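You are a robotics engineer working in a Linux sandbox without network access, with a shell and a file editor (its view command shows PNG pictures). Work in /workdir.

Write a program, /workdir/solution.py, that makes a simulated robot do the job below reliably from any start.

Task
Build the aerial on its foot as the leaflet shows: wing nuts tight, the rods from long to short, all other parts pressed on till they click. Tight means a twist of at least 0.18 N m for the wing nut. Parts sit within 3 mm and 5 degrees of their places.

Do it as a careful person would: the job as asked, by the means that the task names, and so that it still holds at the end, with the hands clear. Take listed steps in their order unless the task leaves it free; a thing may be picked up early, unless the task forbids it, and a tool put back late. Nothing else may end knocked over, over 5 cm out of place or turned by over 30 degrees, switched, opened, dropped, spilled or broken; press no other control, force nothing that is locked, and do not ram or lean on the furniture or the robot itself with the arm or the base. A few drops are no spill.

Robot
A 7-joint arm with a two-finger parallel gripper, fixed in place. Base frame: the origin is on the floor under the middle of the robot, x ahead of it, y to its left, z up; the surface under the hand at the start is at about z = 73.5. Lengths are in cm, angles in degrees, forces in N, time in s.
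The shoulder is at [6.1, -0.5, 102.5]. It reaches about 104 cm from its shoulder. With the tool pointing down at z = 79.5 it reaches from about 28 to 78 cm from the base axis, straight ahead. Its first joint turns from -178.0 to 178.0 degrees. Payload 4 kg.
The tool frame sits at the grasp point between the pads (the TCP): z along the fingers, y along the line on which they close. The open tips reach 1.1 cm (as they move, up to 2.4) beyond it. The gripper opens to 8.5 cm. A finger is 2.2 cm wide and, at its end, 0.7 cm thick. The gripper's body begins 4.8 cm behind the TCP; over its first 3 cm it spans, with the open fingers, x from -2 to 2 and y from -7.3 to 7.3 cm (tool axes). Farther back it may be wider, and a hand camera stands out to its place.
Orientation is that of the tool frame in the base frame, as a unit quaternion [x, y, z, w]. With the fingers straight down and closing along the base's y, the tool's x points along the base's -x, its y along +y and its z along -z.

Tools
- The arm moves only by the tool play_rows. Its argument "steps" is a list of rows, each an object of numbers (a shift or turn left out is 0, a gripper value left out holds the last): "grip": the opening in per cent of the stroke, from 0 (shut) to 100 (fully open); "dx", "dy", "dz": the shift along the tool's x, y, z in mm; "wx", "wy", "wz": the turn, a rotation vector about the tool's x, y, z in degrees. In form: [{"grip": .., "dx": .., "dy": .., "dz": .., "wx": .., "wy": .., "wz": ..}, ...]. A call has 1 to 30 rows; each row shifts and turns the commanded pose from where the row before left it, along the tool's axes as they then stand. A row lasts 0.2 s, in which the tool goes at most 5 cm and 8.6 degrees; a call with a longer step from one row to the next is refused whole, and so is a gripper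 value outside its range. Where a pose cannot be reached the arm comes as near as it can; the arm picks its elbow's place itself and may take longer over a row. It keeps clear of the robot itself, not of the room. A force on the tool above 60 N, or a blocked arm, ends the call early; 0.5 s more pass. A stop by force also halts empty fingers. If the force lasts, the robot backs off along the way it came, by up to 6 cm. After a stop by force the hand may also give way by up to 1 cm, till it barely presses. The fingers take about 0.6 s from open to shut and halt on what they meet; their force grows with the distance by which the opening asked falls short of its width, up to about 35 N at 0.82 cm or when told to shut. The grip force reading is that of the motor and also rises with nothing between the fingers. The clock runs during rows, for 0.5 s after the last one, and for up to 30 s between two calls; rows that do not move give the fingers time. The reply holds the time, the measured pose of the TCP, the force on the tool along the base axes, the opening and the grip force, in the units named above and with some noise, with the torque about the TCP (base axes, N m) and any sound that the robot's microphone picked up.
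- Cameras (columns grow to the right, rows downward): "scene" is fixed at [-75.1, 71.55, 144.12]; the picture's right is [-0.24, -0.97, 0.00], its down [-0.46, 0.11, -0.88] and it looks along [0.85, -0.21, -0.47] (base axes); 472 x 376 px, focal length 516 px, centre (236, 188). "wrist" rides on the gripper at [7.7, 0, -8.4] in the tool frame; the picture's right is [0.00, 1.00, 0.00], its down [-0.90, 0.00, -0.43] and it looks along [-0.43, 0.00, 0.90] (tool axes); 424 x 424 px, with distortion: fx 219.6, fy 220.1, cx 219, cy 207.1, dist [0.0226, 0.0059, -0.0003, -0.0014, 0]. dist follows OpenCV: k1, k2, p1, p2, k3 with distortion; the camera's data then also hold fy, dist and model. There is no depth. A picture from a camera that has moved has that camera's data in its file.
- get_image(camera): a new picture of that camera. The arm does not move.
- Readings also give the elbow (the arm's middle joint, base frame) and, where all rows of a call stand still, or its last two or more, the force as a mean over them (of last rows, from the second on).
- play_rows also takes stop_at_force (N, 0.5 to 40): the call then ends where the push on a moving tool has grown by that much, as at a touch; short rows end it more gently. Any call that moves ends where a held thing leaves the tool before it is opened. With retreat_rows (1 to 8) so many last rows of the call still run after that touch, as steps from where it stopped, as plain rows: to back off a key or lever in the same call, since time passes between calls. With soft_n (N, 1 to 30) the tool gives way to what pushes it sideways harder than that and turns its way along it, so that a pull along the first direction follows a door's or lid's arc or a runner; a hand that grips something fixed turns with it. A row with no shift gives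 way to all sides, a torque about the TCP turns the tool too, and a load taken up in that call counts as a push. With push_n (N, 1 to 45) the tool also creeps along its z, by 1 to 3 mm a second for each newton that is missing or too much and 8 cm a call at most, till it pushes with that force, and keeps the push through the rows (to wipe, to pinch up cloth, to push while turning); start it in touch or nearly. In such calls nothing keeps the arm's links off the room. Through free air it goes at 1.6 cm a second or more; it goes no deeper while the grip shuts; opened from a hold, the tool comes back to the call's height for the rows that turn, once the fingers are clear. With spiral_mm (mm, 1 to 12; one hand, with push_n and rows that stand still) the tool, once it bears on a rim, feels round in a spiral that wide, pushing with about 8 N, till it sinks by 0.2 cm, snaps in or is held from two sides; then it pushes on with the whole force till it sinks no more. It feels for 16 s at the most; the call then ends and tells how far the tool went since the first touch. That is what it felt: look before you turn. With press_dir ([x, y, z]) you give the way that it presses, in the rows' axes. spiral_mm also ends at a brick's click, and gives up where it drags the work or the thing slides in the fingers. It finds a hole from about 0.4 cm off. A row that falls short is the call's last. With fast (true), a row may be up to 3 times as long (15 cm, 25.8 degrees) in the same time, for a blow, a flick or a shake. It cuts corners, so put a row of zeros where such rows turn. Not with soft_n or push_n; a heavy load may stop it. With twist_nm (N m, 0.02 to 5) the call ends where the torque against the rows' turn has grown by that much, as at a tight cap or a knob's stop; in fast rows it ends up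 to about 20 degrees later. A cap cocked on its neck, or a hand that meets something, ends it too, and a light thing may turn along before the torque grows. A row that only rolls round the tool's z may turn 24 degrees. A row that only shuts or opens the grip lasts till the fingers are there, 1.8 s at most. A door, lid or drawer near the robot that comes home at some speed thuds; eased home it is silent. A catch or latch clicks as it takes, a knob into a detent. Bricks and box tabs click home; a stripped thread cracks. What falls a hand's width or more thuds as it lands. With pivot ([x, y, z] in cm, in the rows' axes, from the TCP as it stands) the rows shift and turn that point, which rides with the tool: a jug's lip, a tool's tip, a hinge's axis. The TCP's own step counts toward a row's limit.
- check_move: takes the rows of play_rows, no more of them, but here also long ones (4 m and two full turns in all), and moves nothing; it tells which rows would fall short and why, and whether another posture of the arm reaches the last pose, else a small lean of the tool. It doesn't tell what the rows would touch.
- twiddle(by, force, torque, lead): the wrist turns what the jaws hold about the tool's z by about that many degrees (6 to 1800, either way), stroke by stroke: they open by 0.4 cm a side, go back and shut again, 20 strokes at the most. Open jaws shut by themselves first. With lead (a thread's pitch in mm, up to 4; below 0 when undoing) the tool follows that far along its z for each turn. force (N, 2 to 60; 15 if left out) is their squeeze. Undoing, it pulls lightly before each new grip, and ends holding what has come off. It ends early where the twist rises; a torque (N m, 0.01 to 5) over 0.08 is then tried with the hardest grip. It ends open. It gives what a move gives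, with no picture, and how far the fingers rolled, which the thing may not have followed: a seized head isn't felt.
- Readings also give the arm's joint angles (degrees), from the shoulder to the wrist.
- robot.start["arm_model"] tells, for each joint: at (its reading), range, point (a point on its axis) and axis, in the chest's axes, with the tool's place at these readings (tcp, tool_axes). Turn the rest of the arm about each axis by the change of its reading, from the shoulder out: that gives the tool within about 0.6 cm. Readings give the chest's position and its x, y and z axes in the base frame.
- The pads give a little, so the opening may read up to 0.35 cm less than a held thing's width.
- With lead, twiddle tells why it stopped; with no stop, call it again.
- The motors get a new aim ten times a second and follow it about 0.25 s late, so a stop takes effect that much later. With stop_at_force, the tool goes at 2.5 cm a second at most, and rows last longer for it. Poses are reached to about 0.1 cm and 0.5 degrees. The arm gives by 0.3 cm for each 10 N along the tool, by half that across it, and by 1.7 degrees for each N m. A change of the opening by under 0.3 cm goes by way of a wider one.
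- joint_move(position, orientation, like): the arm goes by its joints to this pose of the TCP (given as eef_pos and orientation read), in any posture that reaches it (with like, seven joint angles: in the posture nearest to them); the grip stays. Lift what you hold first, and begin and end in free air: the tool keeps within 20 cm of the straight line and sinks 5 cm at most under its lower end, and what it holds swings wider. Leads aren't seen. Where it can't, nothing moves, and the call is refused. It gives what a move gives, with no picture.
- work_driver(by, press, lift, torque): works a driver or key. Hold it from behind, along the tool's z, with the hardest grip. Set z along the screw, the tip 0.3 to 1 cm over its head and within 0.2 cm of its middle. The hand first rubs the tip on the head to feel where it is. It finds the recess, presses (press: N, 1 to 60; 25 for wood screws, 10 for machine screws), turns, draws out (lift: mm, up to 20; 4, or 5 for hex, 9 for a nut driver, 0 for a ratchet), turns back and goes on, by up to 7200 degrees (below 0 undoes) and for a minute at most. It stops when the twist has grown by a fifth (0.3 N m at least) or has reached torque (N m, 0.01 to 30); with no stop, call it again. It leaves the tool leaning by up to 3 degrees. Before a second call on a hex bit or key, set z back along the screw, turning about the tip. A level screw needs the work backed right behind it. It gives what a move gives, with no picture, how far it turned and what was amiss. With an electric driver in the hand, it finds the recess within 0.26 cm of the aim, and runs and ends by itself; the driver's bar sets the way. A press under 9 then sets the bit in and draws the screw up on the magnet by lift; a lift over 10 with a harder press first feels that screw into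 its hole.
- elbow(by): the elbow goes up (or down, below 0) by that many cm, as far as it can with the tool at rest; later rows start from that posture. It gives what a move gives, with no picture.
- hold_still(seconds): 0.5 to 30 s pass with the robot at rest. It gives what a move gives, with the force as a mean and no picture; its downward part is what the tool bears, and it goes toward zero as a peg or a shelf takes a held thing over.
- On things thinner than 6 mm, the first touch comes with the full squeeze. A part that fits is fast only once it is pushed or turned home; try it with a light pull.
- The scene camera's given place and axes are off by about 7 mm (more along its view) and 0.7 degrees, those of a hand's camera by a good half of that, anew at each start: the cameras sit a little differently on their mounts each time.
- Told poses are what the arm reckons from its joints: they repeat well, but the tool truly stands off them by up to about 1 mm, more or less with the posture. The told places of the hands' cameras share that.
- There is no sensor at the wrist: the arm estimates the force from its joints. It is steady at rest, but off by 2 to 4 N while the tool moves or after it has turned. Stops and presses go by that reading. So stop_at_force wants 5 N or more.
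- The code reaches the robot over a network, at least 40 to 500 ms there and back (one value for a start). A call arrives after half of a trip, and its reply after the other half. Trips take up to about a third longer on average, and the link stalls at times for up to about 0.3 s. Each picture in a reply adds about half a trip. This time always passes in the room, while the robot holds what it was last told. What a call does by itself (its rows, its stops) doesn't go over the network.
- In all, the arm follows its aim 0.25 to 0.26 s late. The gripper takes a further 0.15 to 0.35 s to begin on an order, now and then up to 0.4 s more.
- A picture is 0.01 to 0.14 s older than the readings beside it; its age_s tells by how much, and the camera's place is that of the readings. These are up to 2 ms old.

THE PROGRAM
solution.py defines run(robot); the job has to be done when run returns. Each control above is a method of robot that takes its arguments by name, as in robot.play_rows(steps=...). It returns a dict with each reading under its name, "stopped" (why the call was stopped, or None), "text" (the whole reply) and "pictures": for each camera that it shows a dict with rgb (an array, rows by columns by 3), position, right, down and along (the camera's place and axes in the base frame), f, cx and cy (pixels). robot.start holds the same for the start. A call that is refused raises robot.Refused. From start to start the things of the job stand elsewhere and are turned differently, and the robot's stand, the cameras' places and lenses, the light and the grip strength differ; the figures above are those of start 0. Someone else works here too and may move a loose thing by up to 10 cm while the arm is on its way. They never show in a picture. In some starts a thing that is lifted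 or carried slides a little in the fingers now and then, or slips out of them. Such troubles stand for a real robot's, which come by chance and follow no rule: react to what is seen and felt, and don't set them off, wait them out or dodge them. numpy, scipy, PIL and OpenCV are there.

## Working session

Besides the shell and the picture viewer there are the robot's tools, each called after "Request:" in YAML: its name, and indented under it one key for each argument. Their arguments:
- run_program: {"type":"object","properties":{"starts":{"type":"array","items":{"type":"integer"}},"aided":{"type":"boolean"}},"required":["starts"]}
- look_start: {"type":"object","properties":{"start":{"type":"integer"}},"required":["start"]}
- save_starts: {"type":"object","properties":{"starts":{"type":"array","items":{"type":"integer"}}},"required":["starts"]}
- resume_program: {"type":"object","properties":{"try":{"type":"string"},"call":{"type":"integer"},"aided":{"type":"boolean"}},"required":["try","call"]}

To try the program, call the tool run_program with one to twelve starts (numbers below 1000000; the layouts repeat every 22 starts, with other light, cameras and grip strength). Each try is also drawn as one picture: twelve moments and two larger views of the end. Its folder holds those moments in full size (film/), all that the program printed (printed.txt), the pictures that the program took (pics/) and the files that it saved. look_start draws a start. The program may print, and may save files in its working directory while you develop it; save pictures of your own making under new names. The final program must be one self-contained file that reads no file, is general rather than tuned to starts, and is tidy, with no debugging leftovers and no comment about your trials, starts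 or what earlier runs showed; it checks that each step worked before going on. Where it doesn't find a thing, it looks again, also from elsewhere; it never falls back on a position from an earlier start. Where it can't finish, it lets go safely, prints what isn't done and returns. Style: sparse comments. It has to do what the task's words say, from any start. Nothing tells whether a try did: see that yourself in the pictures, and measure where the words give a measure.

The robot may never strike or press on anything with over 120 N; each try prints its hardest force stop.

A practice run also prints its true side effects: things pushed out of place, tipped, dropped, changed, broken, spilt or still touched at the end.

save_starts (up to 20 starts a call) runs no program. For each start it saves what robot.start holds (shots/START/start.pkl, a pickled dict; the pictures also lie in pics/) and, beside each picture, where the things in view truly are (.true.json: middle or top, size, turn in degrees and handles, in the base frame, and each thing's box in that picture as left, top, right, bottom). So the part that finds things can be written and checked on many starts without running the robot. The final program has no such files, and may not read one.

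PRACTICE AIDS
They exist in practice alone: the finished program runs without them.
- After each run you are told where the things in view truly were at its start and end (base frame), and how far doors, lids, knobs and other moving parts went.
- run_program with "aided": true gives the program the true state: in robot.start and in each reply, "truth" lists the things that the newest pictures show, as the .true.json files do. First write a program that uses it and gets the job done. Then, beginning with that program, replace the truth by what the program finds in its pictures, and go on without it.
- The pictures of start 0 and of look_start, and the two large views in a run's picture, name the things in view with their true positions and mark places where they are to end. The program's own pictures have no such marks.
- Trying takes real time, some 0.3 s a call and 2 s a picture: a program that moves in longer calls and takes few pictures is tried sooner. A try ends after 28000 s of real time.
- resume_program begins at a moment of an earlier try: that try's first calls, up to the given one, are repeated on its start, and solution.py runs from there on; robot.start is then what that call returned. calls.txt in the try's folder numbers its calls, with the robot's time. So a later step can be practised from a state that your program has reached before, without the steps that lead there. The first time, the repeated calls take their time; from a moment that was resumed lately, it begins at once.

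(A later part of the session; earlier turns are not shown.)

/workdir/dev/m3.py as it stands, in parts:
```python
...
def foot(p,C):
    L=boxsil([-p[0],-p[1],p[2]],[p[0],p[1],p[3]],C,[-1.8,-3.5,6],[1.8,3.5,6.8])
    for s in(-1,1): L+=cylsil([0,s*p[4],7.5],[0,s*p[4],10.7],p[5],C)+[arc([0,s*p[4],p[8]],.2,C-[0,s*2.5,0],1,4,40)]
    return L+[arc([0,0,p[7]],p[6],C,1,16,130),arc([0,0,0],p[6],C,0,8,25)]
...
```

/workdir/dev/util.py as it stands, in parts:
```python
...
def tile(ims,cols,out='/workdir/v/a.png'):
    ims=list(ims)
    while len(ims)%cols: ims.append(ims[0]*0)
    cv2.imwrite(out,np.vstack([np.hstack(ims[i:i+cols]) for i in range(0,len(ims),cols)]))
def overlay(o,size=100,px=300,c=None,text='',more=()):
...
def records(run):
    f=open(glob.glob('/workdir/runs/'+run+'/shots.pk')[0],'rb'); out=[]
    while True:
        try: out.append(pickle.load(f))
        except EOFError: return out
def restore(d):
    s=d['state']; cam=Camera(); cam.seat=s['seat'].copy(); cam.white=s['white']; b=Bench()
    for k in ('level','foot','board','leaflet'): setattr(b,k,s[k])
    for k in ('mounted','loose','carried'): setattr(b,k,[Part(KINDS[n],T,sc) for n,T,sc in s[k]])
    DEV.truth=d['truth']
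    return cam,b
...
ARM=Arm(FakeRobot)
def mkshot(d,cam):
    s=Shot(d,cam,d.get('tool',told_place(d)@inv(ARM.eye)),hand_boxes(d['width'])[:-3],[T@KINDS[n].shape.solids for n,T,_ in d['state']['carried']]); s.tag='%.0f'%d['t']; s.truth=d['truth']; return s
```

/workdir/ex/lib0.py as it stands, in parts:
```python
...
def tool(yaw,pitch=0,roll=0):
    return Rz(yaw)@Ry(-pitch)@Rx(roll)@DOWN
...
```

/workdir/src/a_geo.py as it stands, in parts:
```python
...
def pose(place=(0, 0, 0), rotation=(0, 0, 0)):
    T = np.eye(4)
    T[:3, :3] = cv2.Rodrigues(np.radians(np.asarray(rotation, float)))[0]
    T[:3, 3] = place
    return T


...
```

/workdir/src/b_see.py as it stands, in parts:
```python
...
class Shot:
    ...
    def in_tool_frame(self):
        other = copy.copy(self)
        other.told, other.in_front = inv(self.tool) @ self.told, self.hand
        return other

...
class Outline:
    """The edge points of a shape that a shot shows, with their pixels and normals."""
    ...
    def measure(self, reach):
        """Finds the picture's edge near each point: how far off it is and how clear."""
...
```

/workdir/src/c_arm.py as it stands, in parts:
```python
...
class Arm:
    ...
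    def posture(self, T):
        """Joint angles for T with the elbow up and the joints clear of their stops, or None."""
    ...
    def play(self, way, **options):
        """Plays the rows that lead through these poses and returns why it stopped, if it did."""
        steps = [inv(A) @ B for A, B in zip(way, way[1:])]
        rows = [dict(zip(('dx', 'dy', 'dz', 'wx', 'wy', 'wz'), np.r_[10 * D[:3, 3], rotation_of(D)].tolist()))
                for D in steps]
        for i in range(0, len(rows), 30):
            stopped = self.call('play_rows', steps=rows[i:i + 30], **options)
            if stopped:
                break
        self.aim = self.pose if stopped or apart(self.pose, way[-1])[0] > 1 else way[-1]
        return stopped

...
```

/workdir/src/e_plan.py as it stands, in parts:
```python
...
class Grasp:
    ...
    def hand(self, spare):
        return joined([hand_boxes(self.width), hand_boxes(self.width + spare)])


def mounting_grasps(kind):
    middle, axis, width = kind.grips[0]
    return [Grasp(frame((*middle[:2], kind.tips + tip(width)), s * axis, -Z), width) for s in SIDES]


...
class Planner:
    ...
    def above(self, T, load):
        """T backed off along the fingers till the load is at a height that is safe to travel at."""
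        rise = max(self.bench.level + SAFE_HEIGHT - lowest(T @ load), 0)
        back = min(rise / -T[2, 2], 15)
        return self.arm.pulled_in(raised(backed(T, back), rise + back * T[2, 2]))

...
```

```bash
cd /workdir; tail -qn1 runs/018*/log.txt; grep -v -E "track|confirm|laid|survey| cal " runs/018_start0/log.txt | cut -c1-135 | sed -n 2,75p
```

```text
 862 #71 END cpu 27.42 MB 234
1457 #140 END cpu 46.30 MB 239
 898 #115 END cpu 48.99 MB 240
  47 #6 touch -0.00 [-0.5, -0.2, 0.6] [.29 .16 .36 .16 .16 .18]
  49 #6 bearings <foot 1.00 (45.2,37.1) t0 e-0.04,-0.02,0.05 y0> [.29 .16 .36 .16 .16 .18] [219 198 154] [87 39]
  89 #16 take <saddle 0.78 (33.8,44.8) t0 e-0.03,-0.03,0.05 y0> mount 3.60 6.00 0.00 [58 43 -.70 87 .60 50 -13]
 101 #18 held 0.82 0.85 [.04 -.05 -.06 .00 .01 .16] [-.01 -.05 .07 -.00 -.37 .10]
 101 #18 seat 0.82 [-.01 .02 .00 -.00 .00 .06]
 111 #18 down 0.03 [-0.9, -0.5, 5.1] 
 114 #19 sits saddle 0.76 0.92 [-.05 .05 -.00 .00 -.00 .22]
 114 #19 MOUNTED <saddle 1.00 (45.2,37.1) t0 e-0.05,0.02,0.05 y-0>
 120 #21 take <cover 0.77 (32.3,57.3) t0 e-0.02,-0.07,0.04 y0> move 3.60 6.00 0.00 [65 55 -1.50 60 1.30 65 14]
 146 #24 take <balun 0.88 (39.4,53.9) t0 e-0.05,-0.02,-0.01 y0> move 1.90 4.30 0.00 [59 55 1.10 58 -.90 67 -4.80]
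 173 #27 take <long r 0.65 (66.0,20.7) t0 e-0.06,-0.03,-0.00 y0> move 1.80 4.20 0.00 [19 55 .70 58 -.80 67 27]
 197 #30 take <medium 0.64 (63.2,25.8) t0 e-0.00,-0.04,-0.00 y-0> move 1.80 4.20 0.00 [24 54 -.20 60 .20 65 25]
 220 #33 take <wing n 0.77 (61.5,31.0) t0 e0.02,0.05,-0.00 y-1> move 2.95 5.35 0.00 [28 56 -2.20 58 2.10 66 72]
 248 #36 take <boom 0.90 (35.3,27.2) t0 e-0.01,-0.03,0.06 y0> mount 1.50 3.90 0.00 [45 31 1.30 113 -1.20 36 -87]
 259 #38 held 0.74 0.78 [.01 -.04 -.05 .00 .03 -.08] [-.01 -.04 -.03 -.00 .34 -.07]
 259 #38 seat 0.62 [.00 -.02 -.00 -.00 .00 .22]
 268 #38 down 0.01 [-0.2, -1.2, 4.9] 
 270 #39 sits boom 0.91 0.64 [-.01 .03 .00 .00 .00 .36]
 270 #39 MOUNTED <boom 1.00 (44.4,37.8) t0 e-0.00,-0.10,0.05 y-1>
 283 #41 take <clamp  0.76 (50.8,50.7) t0 e-0.04,-0.05,0.05 y0> mount 2.20 4.60 0.00 [48 63 -1.10 43 1.00 74 76]
 298 #43 held 0.70 0.72 [.01 -.04 -.03 -.00 .01 .10] [-.06 -.05 .12 -.00 -.42 .00]
 298 #43 seat 0.73 [-.04 -.01 .00 -.00 .00 -.30]
 304 #43 down -0.00 [-0.3, -0.4, 2.8] 
 307 #44 sits clamp plate 0.67 0.95 [.01 -.00 -.00 .00 -.00 -.35]
 307 #44 MOUNTED <clamp  1.00 (45.2,37.1) t0 e-0.01,-0.03,0.05 y-0>
 314 #46 take <wing n 0.79 (30.5,61.1) t0 e-0.04,0.02,-0.00 y-1> mount 2.95 5.35 0.00 [68 60 -1.10 50 1.10 71 52]
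 327 #48 held 0.41 0.60 [-.06 .02 -.07 -.00 -.00 .05] [-.19 -.00 .03 -.00 .46 .25]
 327 #48 TROUBLE the wing nut has slid in the fingers
 351 #51 take <wing n 0.78 (35.6,23.2) t0 e0.05,-0.08,-0.00 y-1> mount 2.95 5.35 0.00 [38 29 .50 118 -.60 34 -83]
 370 #53 held 0.59 0.60 [.00 -.06 -.08 .00 .00 -.44] [-.20 -.06 .15 .00 .82 -.29]
 370 #53 seat 0.63 [.03 -.02 .00 -.00 .00 .45]
 378 #53 down -0.00 [-2.8, 0.8, 0.6] 
 468 #53 snug 1982.90 2.48 stopped in row 3: the held thing left the tool; the commanded pose is now the measured one
 469 #53 MOUNTED <wing n 1.00 (43.4,35.3) t0 e-0.07,0.09,-1.60 y-1 T2>
 480 #55 take <wing n 0.76 (39.3,61.3) t0 e0.09,-0.00,-0.00 y1> mount 2.95 5.35 0.00 [62 67 .60 33 -.50 80 -60]
 497 #57 held 0.62 0.63 [.08 -.03 .02 -.00 .00 .40] [-.11 -.03 .24 -.00 1.03 .25]
 497 #57 seat 0.56 [.00 -.02 .00 -.00 -.00 -.48]
 501 #57 down -0.04 [-1.0, 0.9, 1.9] 
 609 #57 snug 2342.62 2.44 stopped in row 8: the held thing left the tool; the commanded pose is now the measured one
 610 #57 MOUNTED <wing n 1.00 (46.9,38.8) t0 e-0.01,0.11,-1.60 y1 T1>
 624 #58 seat 0.82 [.00 -.06 -.00 .00 -.00 .33]
 635 #58 torque 0.00 74.79
 642 #58 torque -0.17 34.64
 649 #58 torque 0.22 -5.60
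 655 #58 torque 0.37 -23.07
 662 #59 seat 0.86 [.02 -.03 -.00 .00 -.00 .29]
 676 #59 torque 0.00 44.85
 683 #59 torque -0.15 4.94
 690 #59 torque 0.04 -35.41
 696 #59 torque 0.05 -75.06
 707 #59 torque 0.15 65.02
 713 #59 torque 0.13 47.00
 720 #59 torque 0.08 28.71
 726 #59 torque 0.11 -11.08
 733 #59 torque 0.14 -29.19
 739 #59 torque 0.16 -46.92
 750 #59 torque 0.19 114.70
 757 #59 torque 0.25 96.80
 763 #59 torque 0.12 78.98
 769 #59 torque 0.21 60.78
 777 #59 torque 0.29 43.15
 783 #59 torque 0.43 25.25
 793 #61 take <dipole 0.78 (12.9,71.3) t0 e0.04,-0.06,0.05 y-0> mount 3.60 6.00 0.00 [84 74 .40 19 -.30 87 -53]
 806 #63 held 0.61 0.58 [.08 -.02 -.02 -.01 .01 .31] [.06 -.01 .00 -.00 .35 .29]
 806 #63 seat 0.86 [.01 -.01 -.00 .00 .00 .00]
 811 #63 down 0.07 [-0.9, -0.6, 3.6] snap
 814 #64 sits dipole 0.63 1.00 [.03 -.02 -.00 .00 .00 -.38]
 814 #64 MOUNTED <dipole 1.00 (35.1,47.1) t0 e-0.01,-0.02,-0.08 y-0>
 820 #66 take <reflec 0.74 (24.2,63.9) t0 e0.03,0.01,-0.00 y-0> mount 1.80 4.20 0.00 [73 60 -1.60 47 1.30 73 -17]
 832 #68 held 0.65 0.64 [.06 -.04 -.01 .00 -.00 .02] [-.02 -.04 .11 .00 -.20 .02]
 832 #68 seat 0.84 [-.00 .03 .00 .00 -.00 .09]
 837 #68 down 0.02 [1.3, 1.0, 2.5] snap
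 840 #69 sits reflector 0.71 0.96 [-.00 .01 -.00 .00 -.00 .09]
 840 #69 MOUNTED <reflec 1.00 (31.0,51.2) t0 e-0.01,-0.01,-0.03 y-0>
```

```bash
cd /workdir && for s in 1 17; do grep -E "snug|torque" runs/018_start$s/log.txt | awk '{printf "%s:%s/%s ",$1,$4,$5}'; echo; grep -E " (down|push|rim) " runs/018_start$s/log.txt | awk '{printf "%s %s %s%s; ",$1,$3,$4,$8}'; echo; done; grep -B4 -A3 -E "TROUBLE|HEARD" runs/018_start1/log.txt | grep -v -E "track|MOUNTED|sits" | cut -c1-190; echo; grep -B5 -A1 -E "TROUBLE|HEARD" runs/018_start17/log.txt | grep -v -E "track|MOUNTED|sits" | cut -c1-190 | head -24
```

```text
407:1084.75/2.37 420:1294.80/2.48 427:1355.43/2.37 442:1481.94/2.83 454:1571.60/2.37 463:1720.94/2.48 476:1830.73/2.39 586:1623.58/2.37 595:1768.20/2.48 604:1909.59/2.48 626:-0.02/74.99 633:0.11/35.03 640:0.06/17.22 648:0.00/-23.04 655:0.07/-62.76 667:-0.03/77.26 675:-0.04/37.30 682:0.09/-2.94 690:-0.01/-42.50 697:-0.15/-82.56 710:-0.01/57.33 718:0.02/17.43 725:0.04/-22.61 733:0.13/-62.68 745:0.13/99.29 752:0.03/81.45 760:0.00/41.59 767:0.00/1.43 775:0.08/-38.48 783:-0.04/-78.53 796:0.12/61.47 802:0.15/43.72 809:0.44/25.76 844:0.65/75.58 
119 down 0.02; 285 down 0.01; 320 down -0.00; 352 down 0.50; 359 down -0.05; 508 down -0.01; 876 down 0.04snap; 905 down 0.01snap; 1103 down 0.07snap; 1160 down 0.04pop,; 1193 down 0.07snap; 1225 down 0.03snap; 1255 down 0.04snap; 1284 down 0.32snap; 1311 down 0.01snap; 1448 down 0.11snap; 
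398:2070.00/2.52 523:2336.59/2.52 541:0.14/68.61 546:0.19/50.45 552:0.36/32.48 570:0.13/37.14 577:0.05/19.17 583:0.05/-20.57 590:0.05/-60.33 600:0.02/79.84 607:-0.10/39.34 613:0.16/-0.51 621:0.21/-18.49 627:0.21/-36.61 633:0.88/-54.56 
124 down 0.00; 246 down 0.10; 276 down 0.02; 305 down 0.02; 422 down -0.04; 658 down 0.06snap; 683 down 0.08snap; 708 down 0.76; 715 down 0.03snap; 746 down 0.01snap; 773 down 0.04snap; 799 down -0.02snap; 826 down -0.04snap; 
 224 #31 gone <wing n 0.74 (72.7,24.3) t0 e0.58,-0.39,-1.06 y2> 0.19
 224 #31 search <wing n 0.86 (72.1,24.8) t0 e0.05,0.10,-1.06 y0>
 232 #31 laid <clamp  1.00 (65.6,20.2) t0 e-0.01,-0.10,-14.38 y0>
 237 #32 confirm <boom 0.90 (32.5,23.6) t90 e-0.50,0.36,0.09 y-0> <boom 0.88 (33.1,23.0) t90 e0.05,-0.18,0.09 y-0>
 237 #32 TROUBLE the fingers cannot get at the boom
 242 #33 search
 245 #34 search
 248 #35 search
--
1152 #93 held 0.78 0.89 [.05 -.05 -.04 -.00 .00 .46] [-.04 -.03 .09 -.00 .30 .09]
1152 #93 seat 0.59 [.04 .01 .01 .00 .00 -.49]
1160 #93 HEARD pop, snap
1160 #93 down 0.04 [-0.1, 1.7, 0.6] pop, snap
--
1346 #124 take <short  0.53 (66.6,-0.3) t0 e-0.26,-0.67,0.04 y-0> mount 1.80 4.20 0.00 [-.10 52 -.40 66 .40 62 60]
1360 #126 held 0.46 0.64 [-.19 -.02 -.07 -.00 -.00 .14] [.83 -.02 .22 -.00 -6.05 -.52]
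1360 #126 TROUBLE the short rod has slid in the fingers
1372 #127 laid <short  1.00 (63.5,11.0) t0 e1.54,1.32,0.07 y0>
1374 #128 confirm <short  1.00 (63.5,11.0) t0 e-0.46,-0.58,0.07 y0> <short  0.59 (64.0,11.3) t0 e0.04,-0.25,0.04 y0>
1378 #129 confirm <short  0.59 (64.0,11.3) t0 e0.04,-0.25,0.04 y0> <short  0.67 (64.0,11.4) t0 e0.03,-0.21,0.04 y0>
1378 #129 take <short  0.67 (64.0,11.4) t0 e0.03,-0.21,0.04 y0> mount 1.80 4.20 0.00 [11 50 -.70 71 .70 60 34]
1388 #129 HEARD thud
1388 #129 TROUBLE the held thing left the tool; the commanded pose is now the measured one
1392 #130 search <short  0.56 (61.5,15.0) t0 e0.02,-0.21,0.04 y1>
1399 #131 confirm <short  0.56 (61.5,15.0) t0 e0.02,-0.21,0.04 y1> <short  0.61 (61.5,15.0) t0 e0.02,-0.20,0.04 y1>
1404 #132 confirm <short  0.61 (61.5,15.0) t0 e0.02,-0.20,0.04 y1> <short  0.65 (61.5,15.0) t0 e0.02,-0.15,0.04 y-0>

  52 #8 touch 0.05 [0.5, 0.2, 0.4] [.01 .23 .30 .27 -.04 .14]
  54 #8 cal 0.86 0.85 0.84 0.82
  54 #8 cal 0.86 0.85 0.84 0.81
  54 #8 bearings <foot 1.00 (48.8,3.0) t0 e0.06,-0.04,0.10 y0> [.01 .25 .26 .27 -.04 .14] [179 153 115] [86 47]
  60 #9 TROUBLE the arm finds no free way
  62 #10 TROUBLE a move was refused (it found no way there; nothing moved)
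  65 #11 TROUBLE the arm finds no free way
  67 #12 TROUBLE the arm finds no free way
  85 #20 survey <saddle 0.83 (46.2,16.5) t0 e0.05,-0.03,0.10 y0> <cover 0.81 (60.7,27.9) t0 e0.08,-0.07,0.10 y0> <balun 0.82 (30.9,14.7) t0 e0.06,-0.03,0.05 y-1> <boom 0.91 (34.8,3.0) t0 e0.
--
 135 #27 take <cover 0.80 (60.6,27.9) t0 e0.03,-0.07,0.10 y0> move 3.60 6.00 0.00 [26 53 -2.00 65 1.90 62 66]
 150 #28 laid <cover 1.00 (31.2,35.0) t0 e0.02,-0.04,-14.51 y0>
 157 #29 confirm <medium 0.62 (45.7,-19.9) t0 e0.05,-0.07,0.05 y-0> <medium 0.60 (45.8,-19.9) t0 e0.05,-0.11,0.05 y-1>
 160 #30 confirm <medium 0.60 (45.8,-19.9) t0 e0.05,-0.11,0.05 y-1> <medium 0.69 (45.8,-19.9) t0 e0.06,-0.06,0.05 y-0>
 160 #30 take <medium 0.69 (45.8,-19.9) t0 e0.06,-0.06,0.05 y-0> move 1.80 2.90 0.00 [-27 34 .30 104 -.50 42 27]
 174 #31 HEARD thud
 175 #31 laid <medium 1.00 (25.6,-29.3) t0 e0.03,0.01,-14.46 y0 T1>
--
 826 #92 down -0.04 [1.2, 0.6, 0.0] snap
 832 #94 search
 835 #95 search
 835 #95 TROUBLE the arm finds no free way
 838 #96 search
 840 #97 search <medium 0.46 (25.5,6.1) t0 e-23.07,7.85,-8.05 y-83>
```

View /workdir/runs/018_start17/film.png

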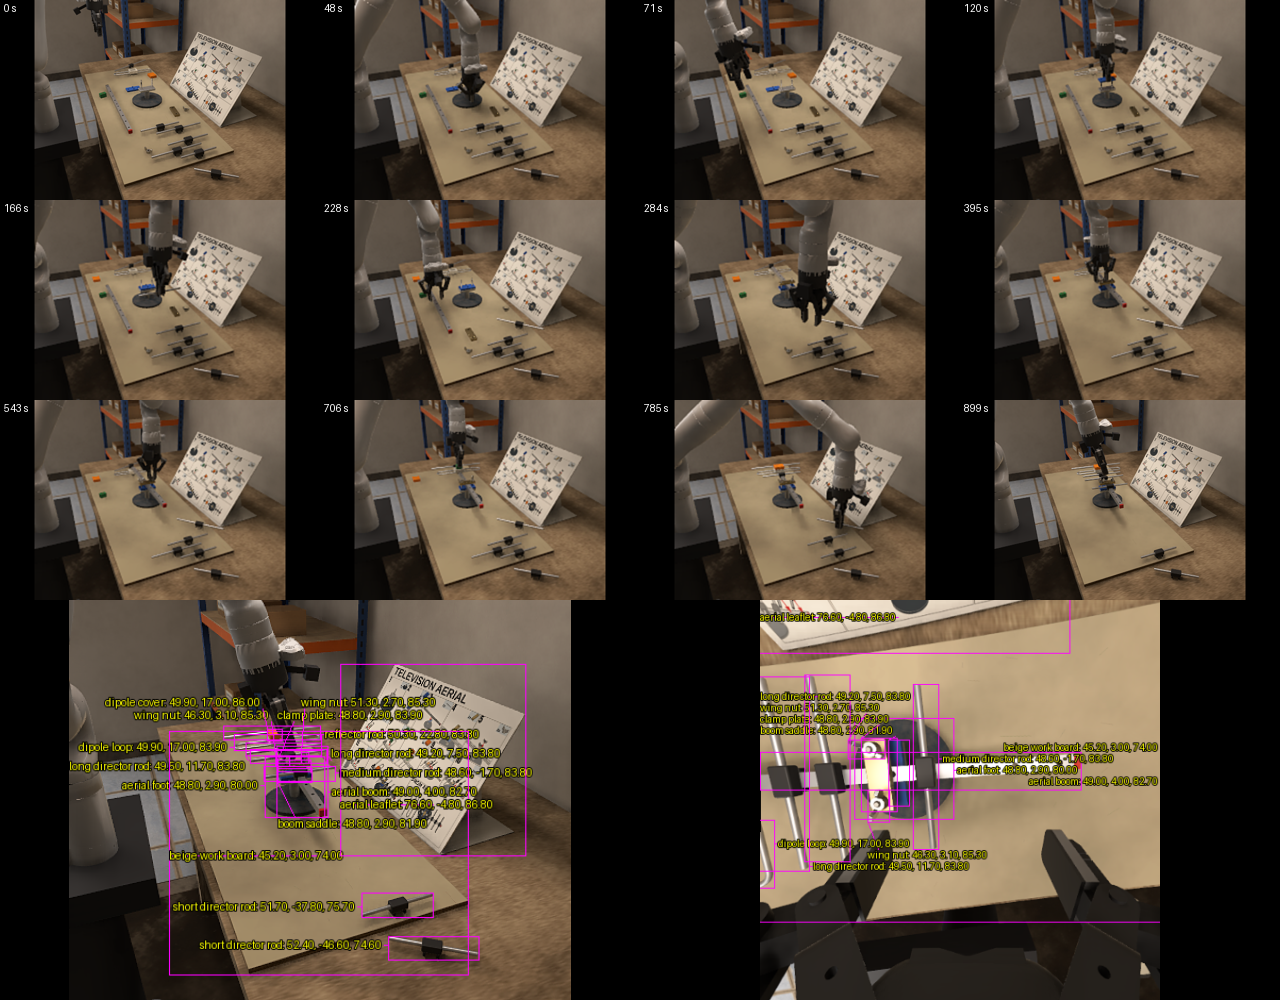

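```bash
cd /workdir && tail -3 runs/018_start0/calls.log | cut -c1-170; awk '$1>1150 && $1<1163' runs/018_start1/calls.log | cut -c1-190;  awk '$1>358 && $1<425' runs/018_start1/calls.log | sed -e 's/play_rows//' -e "s/{'twist_nm': 0.7}/TW/" -E -e 's/([0-9]{2})\.[0-9]{6,}/\1/' | grep -E "TW| 29 " | cut -c1-165
cat > dev/q1.py <<'E'
exec(open('/workdir/dev/util.py').read())
D=records('018_start0'); cam,b=restore(D[-1]); g=mounting_grasps(balun)
for G in g:
  S=max([pose((-14.2,0,9.67),y*Z) for y in (0,180)],key=lambda S:(S@G.hold)[:3,0]@(-1,1,0)); T=Planner(ARM,b).above(b.foot@S@G.hold,G.hand(0)); print(T[:3,3],ARM.posture(T))
E
python3 dev/q1.py
```

```text
859.6 play_rows 1 0.0  [16.92, 52.92, 91.99] F [2.6, -0.3, -0.8] T [0.32, 0.28, -0.17] w 1.92 34.9 j [74, 53, -4, 50, -3, 97, -17]   
860.8 play_rows 1 0.0  [16.92, 52.92, 91.99] F [2.9, 0.0, -1.1] T [0.25, 0.29, -0.16] w 1.92 34.6 j [74, 53, -4, 50, -3, 97, -17]   
862.0 play_rows 1 0.0  [16.92, 52.92, 91.99] F [3.3, 0.1, -0.8] T [0.24, 0.36, -0.2] w 1.92 34.2 j [74, 53, -4, 50, -3, 97, -17]   
1151.8 play_rows 6  {'stop_at_force': 7.0} [33.18, 42.85, 89.3] F [1.0, 1.3, -0.7] T [-0.07, 0.19, 0.01] w 3.61 31.0 j [57, 35, -1, 87, 1, 58, -14]   
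1153.2 play_rows 1   [33.2, 42.77, 89.25] F [-0.1, 0.1, -0.9] T [0.11, 0.05, 0.05] w 3.61 31.7 j [57, 35, -1, 87, 1, 58, -14]   
1156.1 play_rows 18  {'stop_at_force': 6.0} [33.15, 42.88, 88.66] F [0.1, 1.2, 1.3] T [-0.03, 0.13, -0.07] w 3.61 31.6 j [57, 36, -1, 88, 1, 57, -14]  stopped in row 11: the force on the too
1159.7 play_rows 13  {'stop_at_force': 6.0} [33.09, 42.88, 87.79] F [-0.1, 1.7, 0.6] T [-0.16, 0.2, -0.09] w 3.61 31.6 j [57, 36, -1, 88, 1, 56, -14] pop, snap stopped in row 13: the force o
1161.0 play_rows 1 53.05882352941177  [33.16, 42.79, 87.78] F [-0.4, 1.3, -0.1] T [-0.13, 0.15, -0.05] w 4.53 0.0 j [57, 36, -1, 88, 1, 56, -14]   
1162.4 play_rows 3   [33.14, 42.79, 91.35] F [1.9, 0.6, -1.5] T [-0.01, 0.36, 0.0] w 4.53 0.1 j [57, 34, -1, 86, 1, 61, -14]   
360.4  1 29  [41.25, 31.08, 87.72] F [-1.9, 1.2, 1.9] T [0.02, 0.11, -0.02] w 2.97 14.2 j [40, 32, -2, 96, 1, 52, 94]   
363.9  9  TW [41.16, 31.21, 87.66] F [-4.2, -0.5, -3.7] T [-0.03, -0.33, -0.08] w 2.97 13.4 j [77, 43, 60, 98, -41, 64, -54]   
370.1  1 29  [41.28, 31.06, 87.75] F [0.7, 0.1, 1.0] T [-0.3, 0.11, 0.15] w 2.97 15.1 j [3, 55, -74, 95, 56, 74, 44]   
373.1  8  TW [41.14, 31.22, 87.64] F [-2.6, -1.1, -0.5] T [0.6, -0.38, -0.08] w 2.97 15.5 j [77, 43, 60, 98, -42, 64, -54]   
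378.8  1 29  [41.24, 31.08, 87.71] F [-1.2, 0.1, 1.0] T [-0.02, -0.29, -0.18] w 2.99 14.9 j [3, 56, -74, 95, 56, 74, 44]   
381.7  8  TW [41.16, 31.2, 87.55] F [1.6, -2.2, 0.2] T [0.56, 0.05, 0.13] w 2.99 15.1 j [78, 43, 60, 98, -42, 64, -53]   
387.5  1 29  [41.25, 31.08, 87.59] F [-0.1, 0.1, 0.6] T [0.07, 0.2, 0.25] w 2.99 15.4 j [3, 56, -74, 95, 56, 74, 44]   
390.5  8  TW [41.15, 31.19, 87.51] F [-2.2, -2.1, -0.8] T [0.34, -0.24, -0.23] w 2.99 15.0 j [78, 44, 60, 98, -42, 64, -53]   
396.7  1 29  [41.25, 31.1, 87.52] F [-0.5, -0.1, 0.2] T [0.2, -0.18, -0.24] w 2.99 15.6 j [3, 56, -74, 95, 56, 74, 43]   
399.7  8  TW [41.17, 31.19, 87.42] F [-1.0, -1.7, -0.9] T [0.2, -0.05, -0.26] w 2.99 15.2 j [77, 44, 60, 98, -42, 64, -53]   
405.4  1 29  [41.27, 31.05, 87.42] F [2.2, 0.8, 1.1] T [-0.21, 0.06, 0.12] w 2.99 15.5 j [3, 56, -74, 95, 56, 73, 44]   
407.2  8  TW [41.12, 31.12, 87.3] F [-0.4, -3.0, 0.1] T [0.29, -0.02, -0.09] w 2.37 0.1 j [21, 37, -32, 96, 22, 54, 10]  stopped in row 4: the held thing left the to
417.3  1 29  [41.34, 31.09, 87.46] F [2.7, 1.1, 2.8] T [0.05, 0.07, -0.16] w 2.88 9.0 j [4, 53, -69, 95, 52, 71, 76]   
418.3  1 29  [41.33, 31.09, 87.46] F [3.2, 1.1, 2.8] T [0.05, 0.07, -0.15] w 2.88 8.4 j [4, 53, -69, 95, 52, 71, 76]   
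420.1  10  TW [41.18, 31.05, 87.19] F [-0.5, -2.5, -2.2] T [0.36, -0.11, 0.03] w 2.48 0.0 j [25, 36, -25, 95, 17, 54, 46]  stopped in row 4: the held thing left the 
[35.086 47.09  91.489] [ 58.126  39.149   0.     74.611  -0.     66.237 -13.191]
[35.086 47.09  91.489] [ 58.126  39.149   0.     74.611  -0.     66.237 -13.191]
```

```bash
cd /workdir && grep -E "^ 8[45]" runs/018_start0/log.txt | grep -E "confirm|take" | cut -c1-170
cat > dev/q1.py <<'E'
exec(open('/workdir/dev/util.py').read())
for r in ('018_start0','018_start1','018_start17'):
  last=None
  for d in records(r):
    s=[(t['name'][:5],t['foot_top_z'],t['tilt']) for t in d['truth'] if t['name'] in('wing nut','clamp plate') and 83<t['centre'][2]<86.2]
    if s and s!=last and d['t']<900: print(r[4:],d['t'],s); last=s
ims=[]
for r,ks in (('018_start0',(70,71,48,53)),('018_start1',(32,124,126)),):
  D=records(r)
  for k in ks:
    cam,b=restore(D[k]); s=mkshot(D[k],cam)
    if b.carried: p=b.carried[0]; o=Outline(p.kind.shape,p.pose,s.in_tool_frame()).measure(2)
    else: p=min(b.loose,key=lambda p:norm(p.middle-s.tool[:3,3])); o=Outline(p.kind.shape,p.pose,s).measure(2)
    ims.append(overlay(o,110,330,text='%s %d'%(r[4:],k)))
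D=records('018_start17'); ims.append(cv2.resize(D[3]['rgb'][...,::-1],(330,330)))
tile(ims,4)
E
python3 dev/q1.py
```

```text
 842 #70 confirm <balun 1.00 (14.0,47.8) t0 e0.06,-0.05,-0.00 y0> <balun 0.85 (13.9,47.9) t180 e0.05,-0.01,-0.00 y-1>
 846 #71 confirm <balun 0.85 (13.9,47.9) t180 e0.05,-0.01,-0.00 y-1> <balun 0.86 (13.9,47.9) t180 e0.05,-0.02,0.00 y-0>
 846 #71 take <balun 0.86 (13.9,47.9) t180 e0.05,-0.02,0.00 y-0> move 1.90 4.30 20.00 [74 54 -3.30 67 -3.10 78 -16]
start0 307.4 [('clamp', [83.5, 84.4], 0)]
start0 494.0 [('clamp', [83.5, 84.4], 0), ('wing ', [84.5, 86.3], 0)]
start0 624.2 [('clamp', [83.4, 84.5], 2), ('wing ', [84.4, 86.2], 0), ('wing ', [84.5, 86.3], 0)]
start0 662.0 [('clamp', [83.4, 84.5], 2), ('wing ', [84.3, 86.2], 0), ('wing ', [84.5, 86.3], 0)]
start0 788.5 [('clamp', [83.5, 84.4], 0), ('wing ', [84.4, 86.2], 0)]
start0 802.9 [('clamp', [83.5, 84.4], 0), ('wing ', [84.4, 86.2], 0), ('wing ', [84.4, 86.2], 0)]
start0 816.5 [('clamp', [83.5, 84.4], 0), ('wing ', [84.4, 86.2], 0)]
start1 323.1 [('clamp', [83.5, 84.4], 0)]
start1 499.6 [('clamp', [83.5, 84.4], 0), ('wing ', [84.6, 86.4], 0)]
start1 612.7 [('clamp', [83.5, 84.4], 0), ('wing ', [84.6, 86.4], 0), ('wing ', [84.5, 86.3], 0)]
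start1 819.1 [('clamp', [83.3, 84.7], 4), ('wing ', [84.6, 86.4], 0), ('wing ', [84.3, 86.1], 0)]
start1 851.4 [('clamp', [83.3, 84.7], 4), ('wing ', [84.3, 86.1], 0)]
start1 866.1 [('clamp', [83.3, 84.7], 4), ('wing ', [84.6, 86.4], 0), ('wing ', [84.3, 86.1], 0)]
start1 881.8 [('clamp', [83.3, 84.7], 4), ('wing ', [84.3, 86.1], 0)]
start17 278.5 [('clamp', [83.5, 84.4], 0)]
start17 401.8 [('clamp', [83.5, 84.4], 0), ('wing ', [84.4, 86.2], 0)]
start17 530.5 [('clamp', [83.5, 84.4], 1), ('wing ', [84.4, 86.2], 0), ('wing ', [84.4, 86.2], 0)]
start17 556.7 [('clamp', [83.4, 84.4], 1), ('wing ', [84.4, 86.2], 0), ('wing ', [84.4, 86.2], 0)]
start17 637.1 [('clamp', [83.5, 84.4], 0), ('wing ', [84.4, 86.2], 0), ('wing ', [84.4, 86.2], 0)]
```

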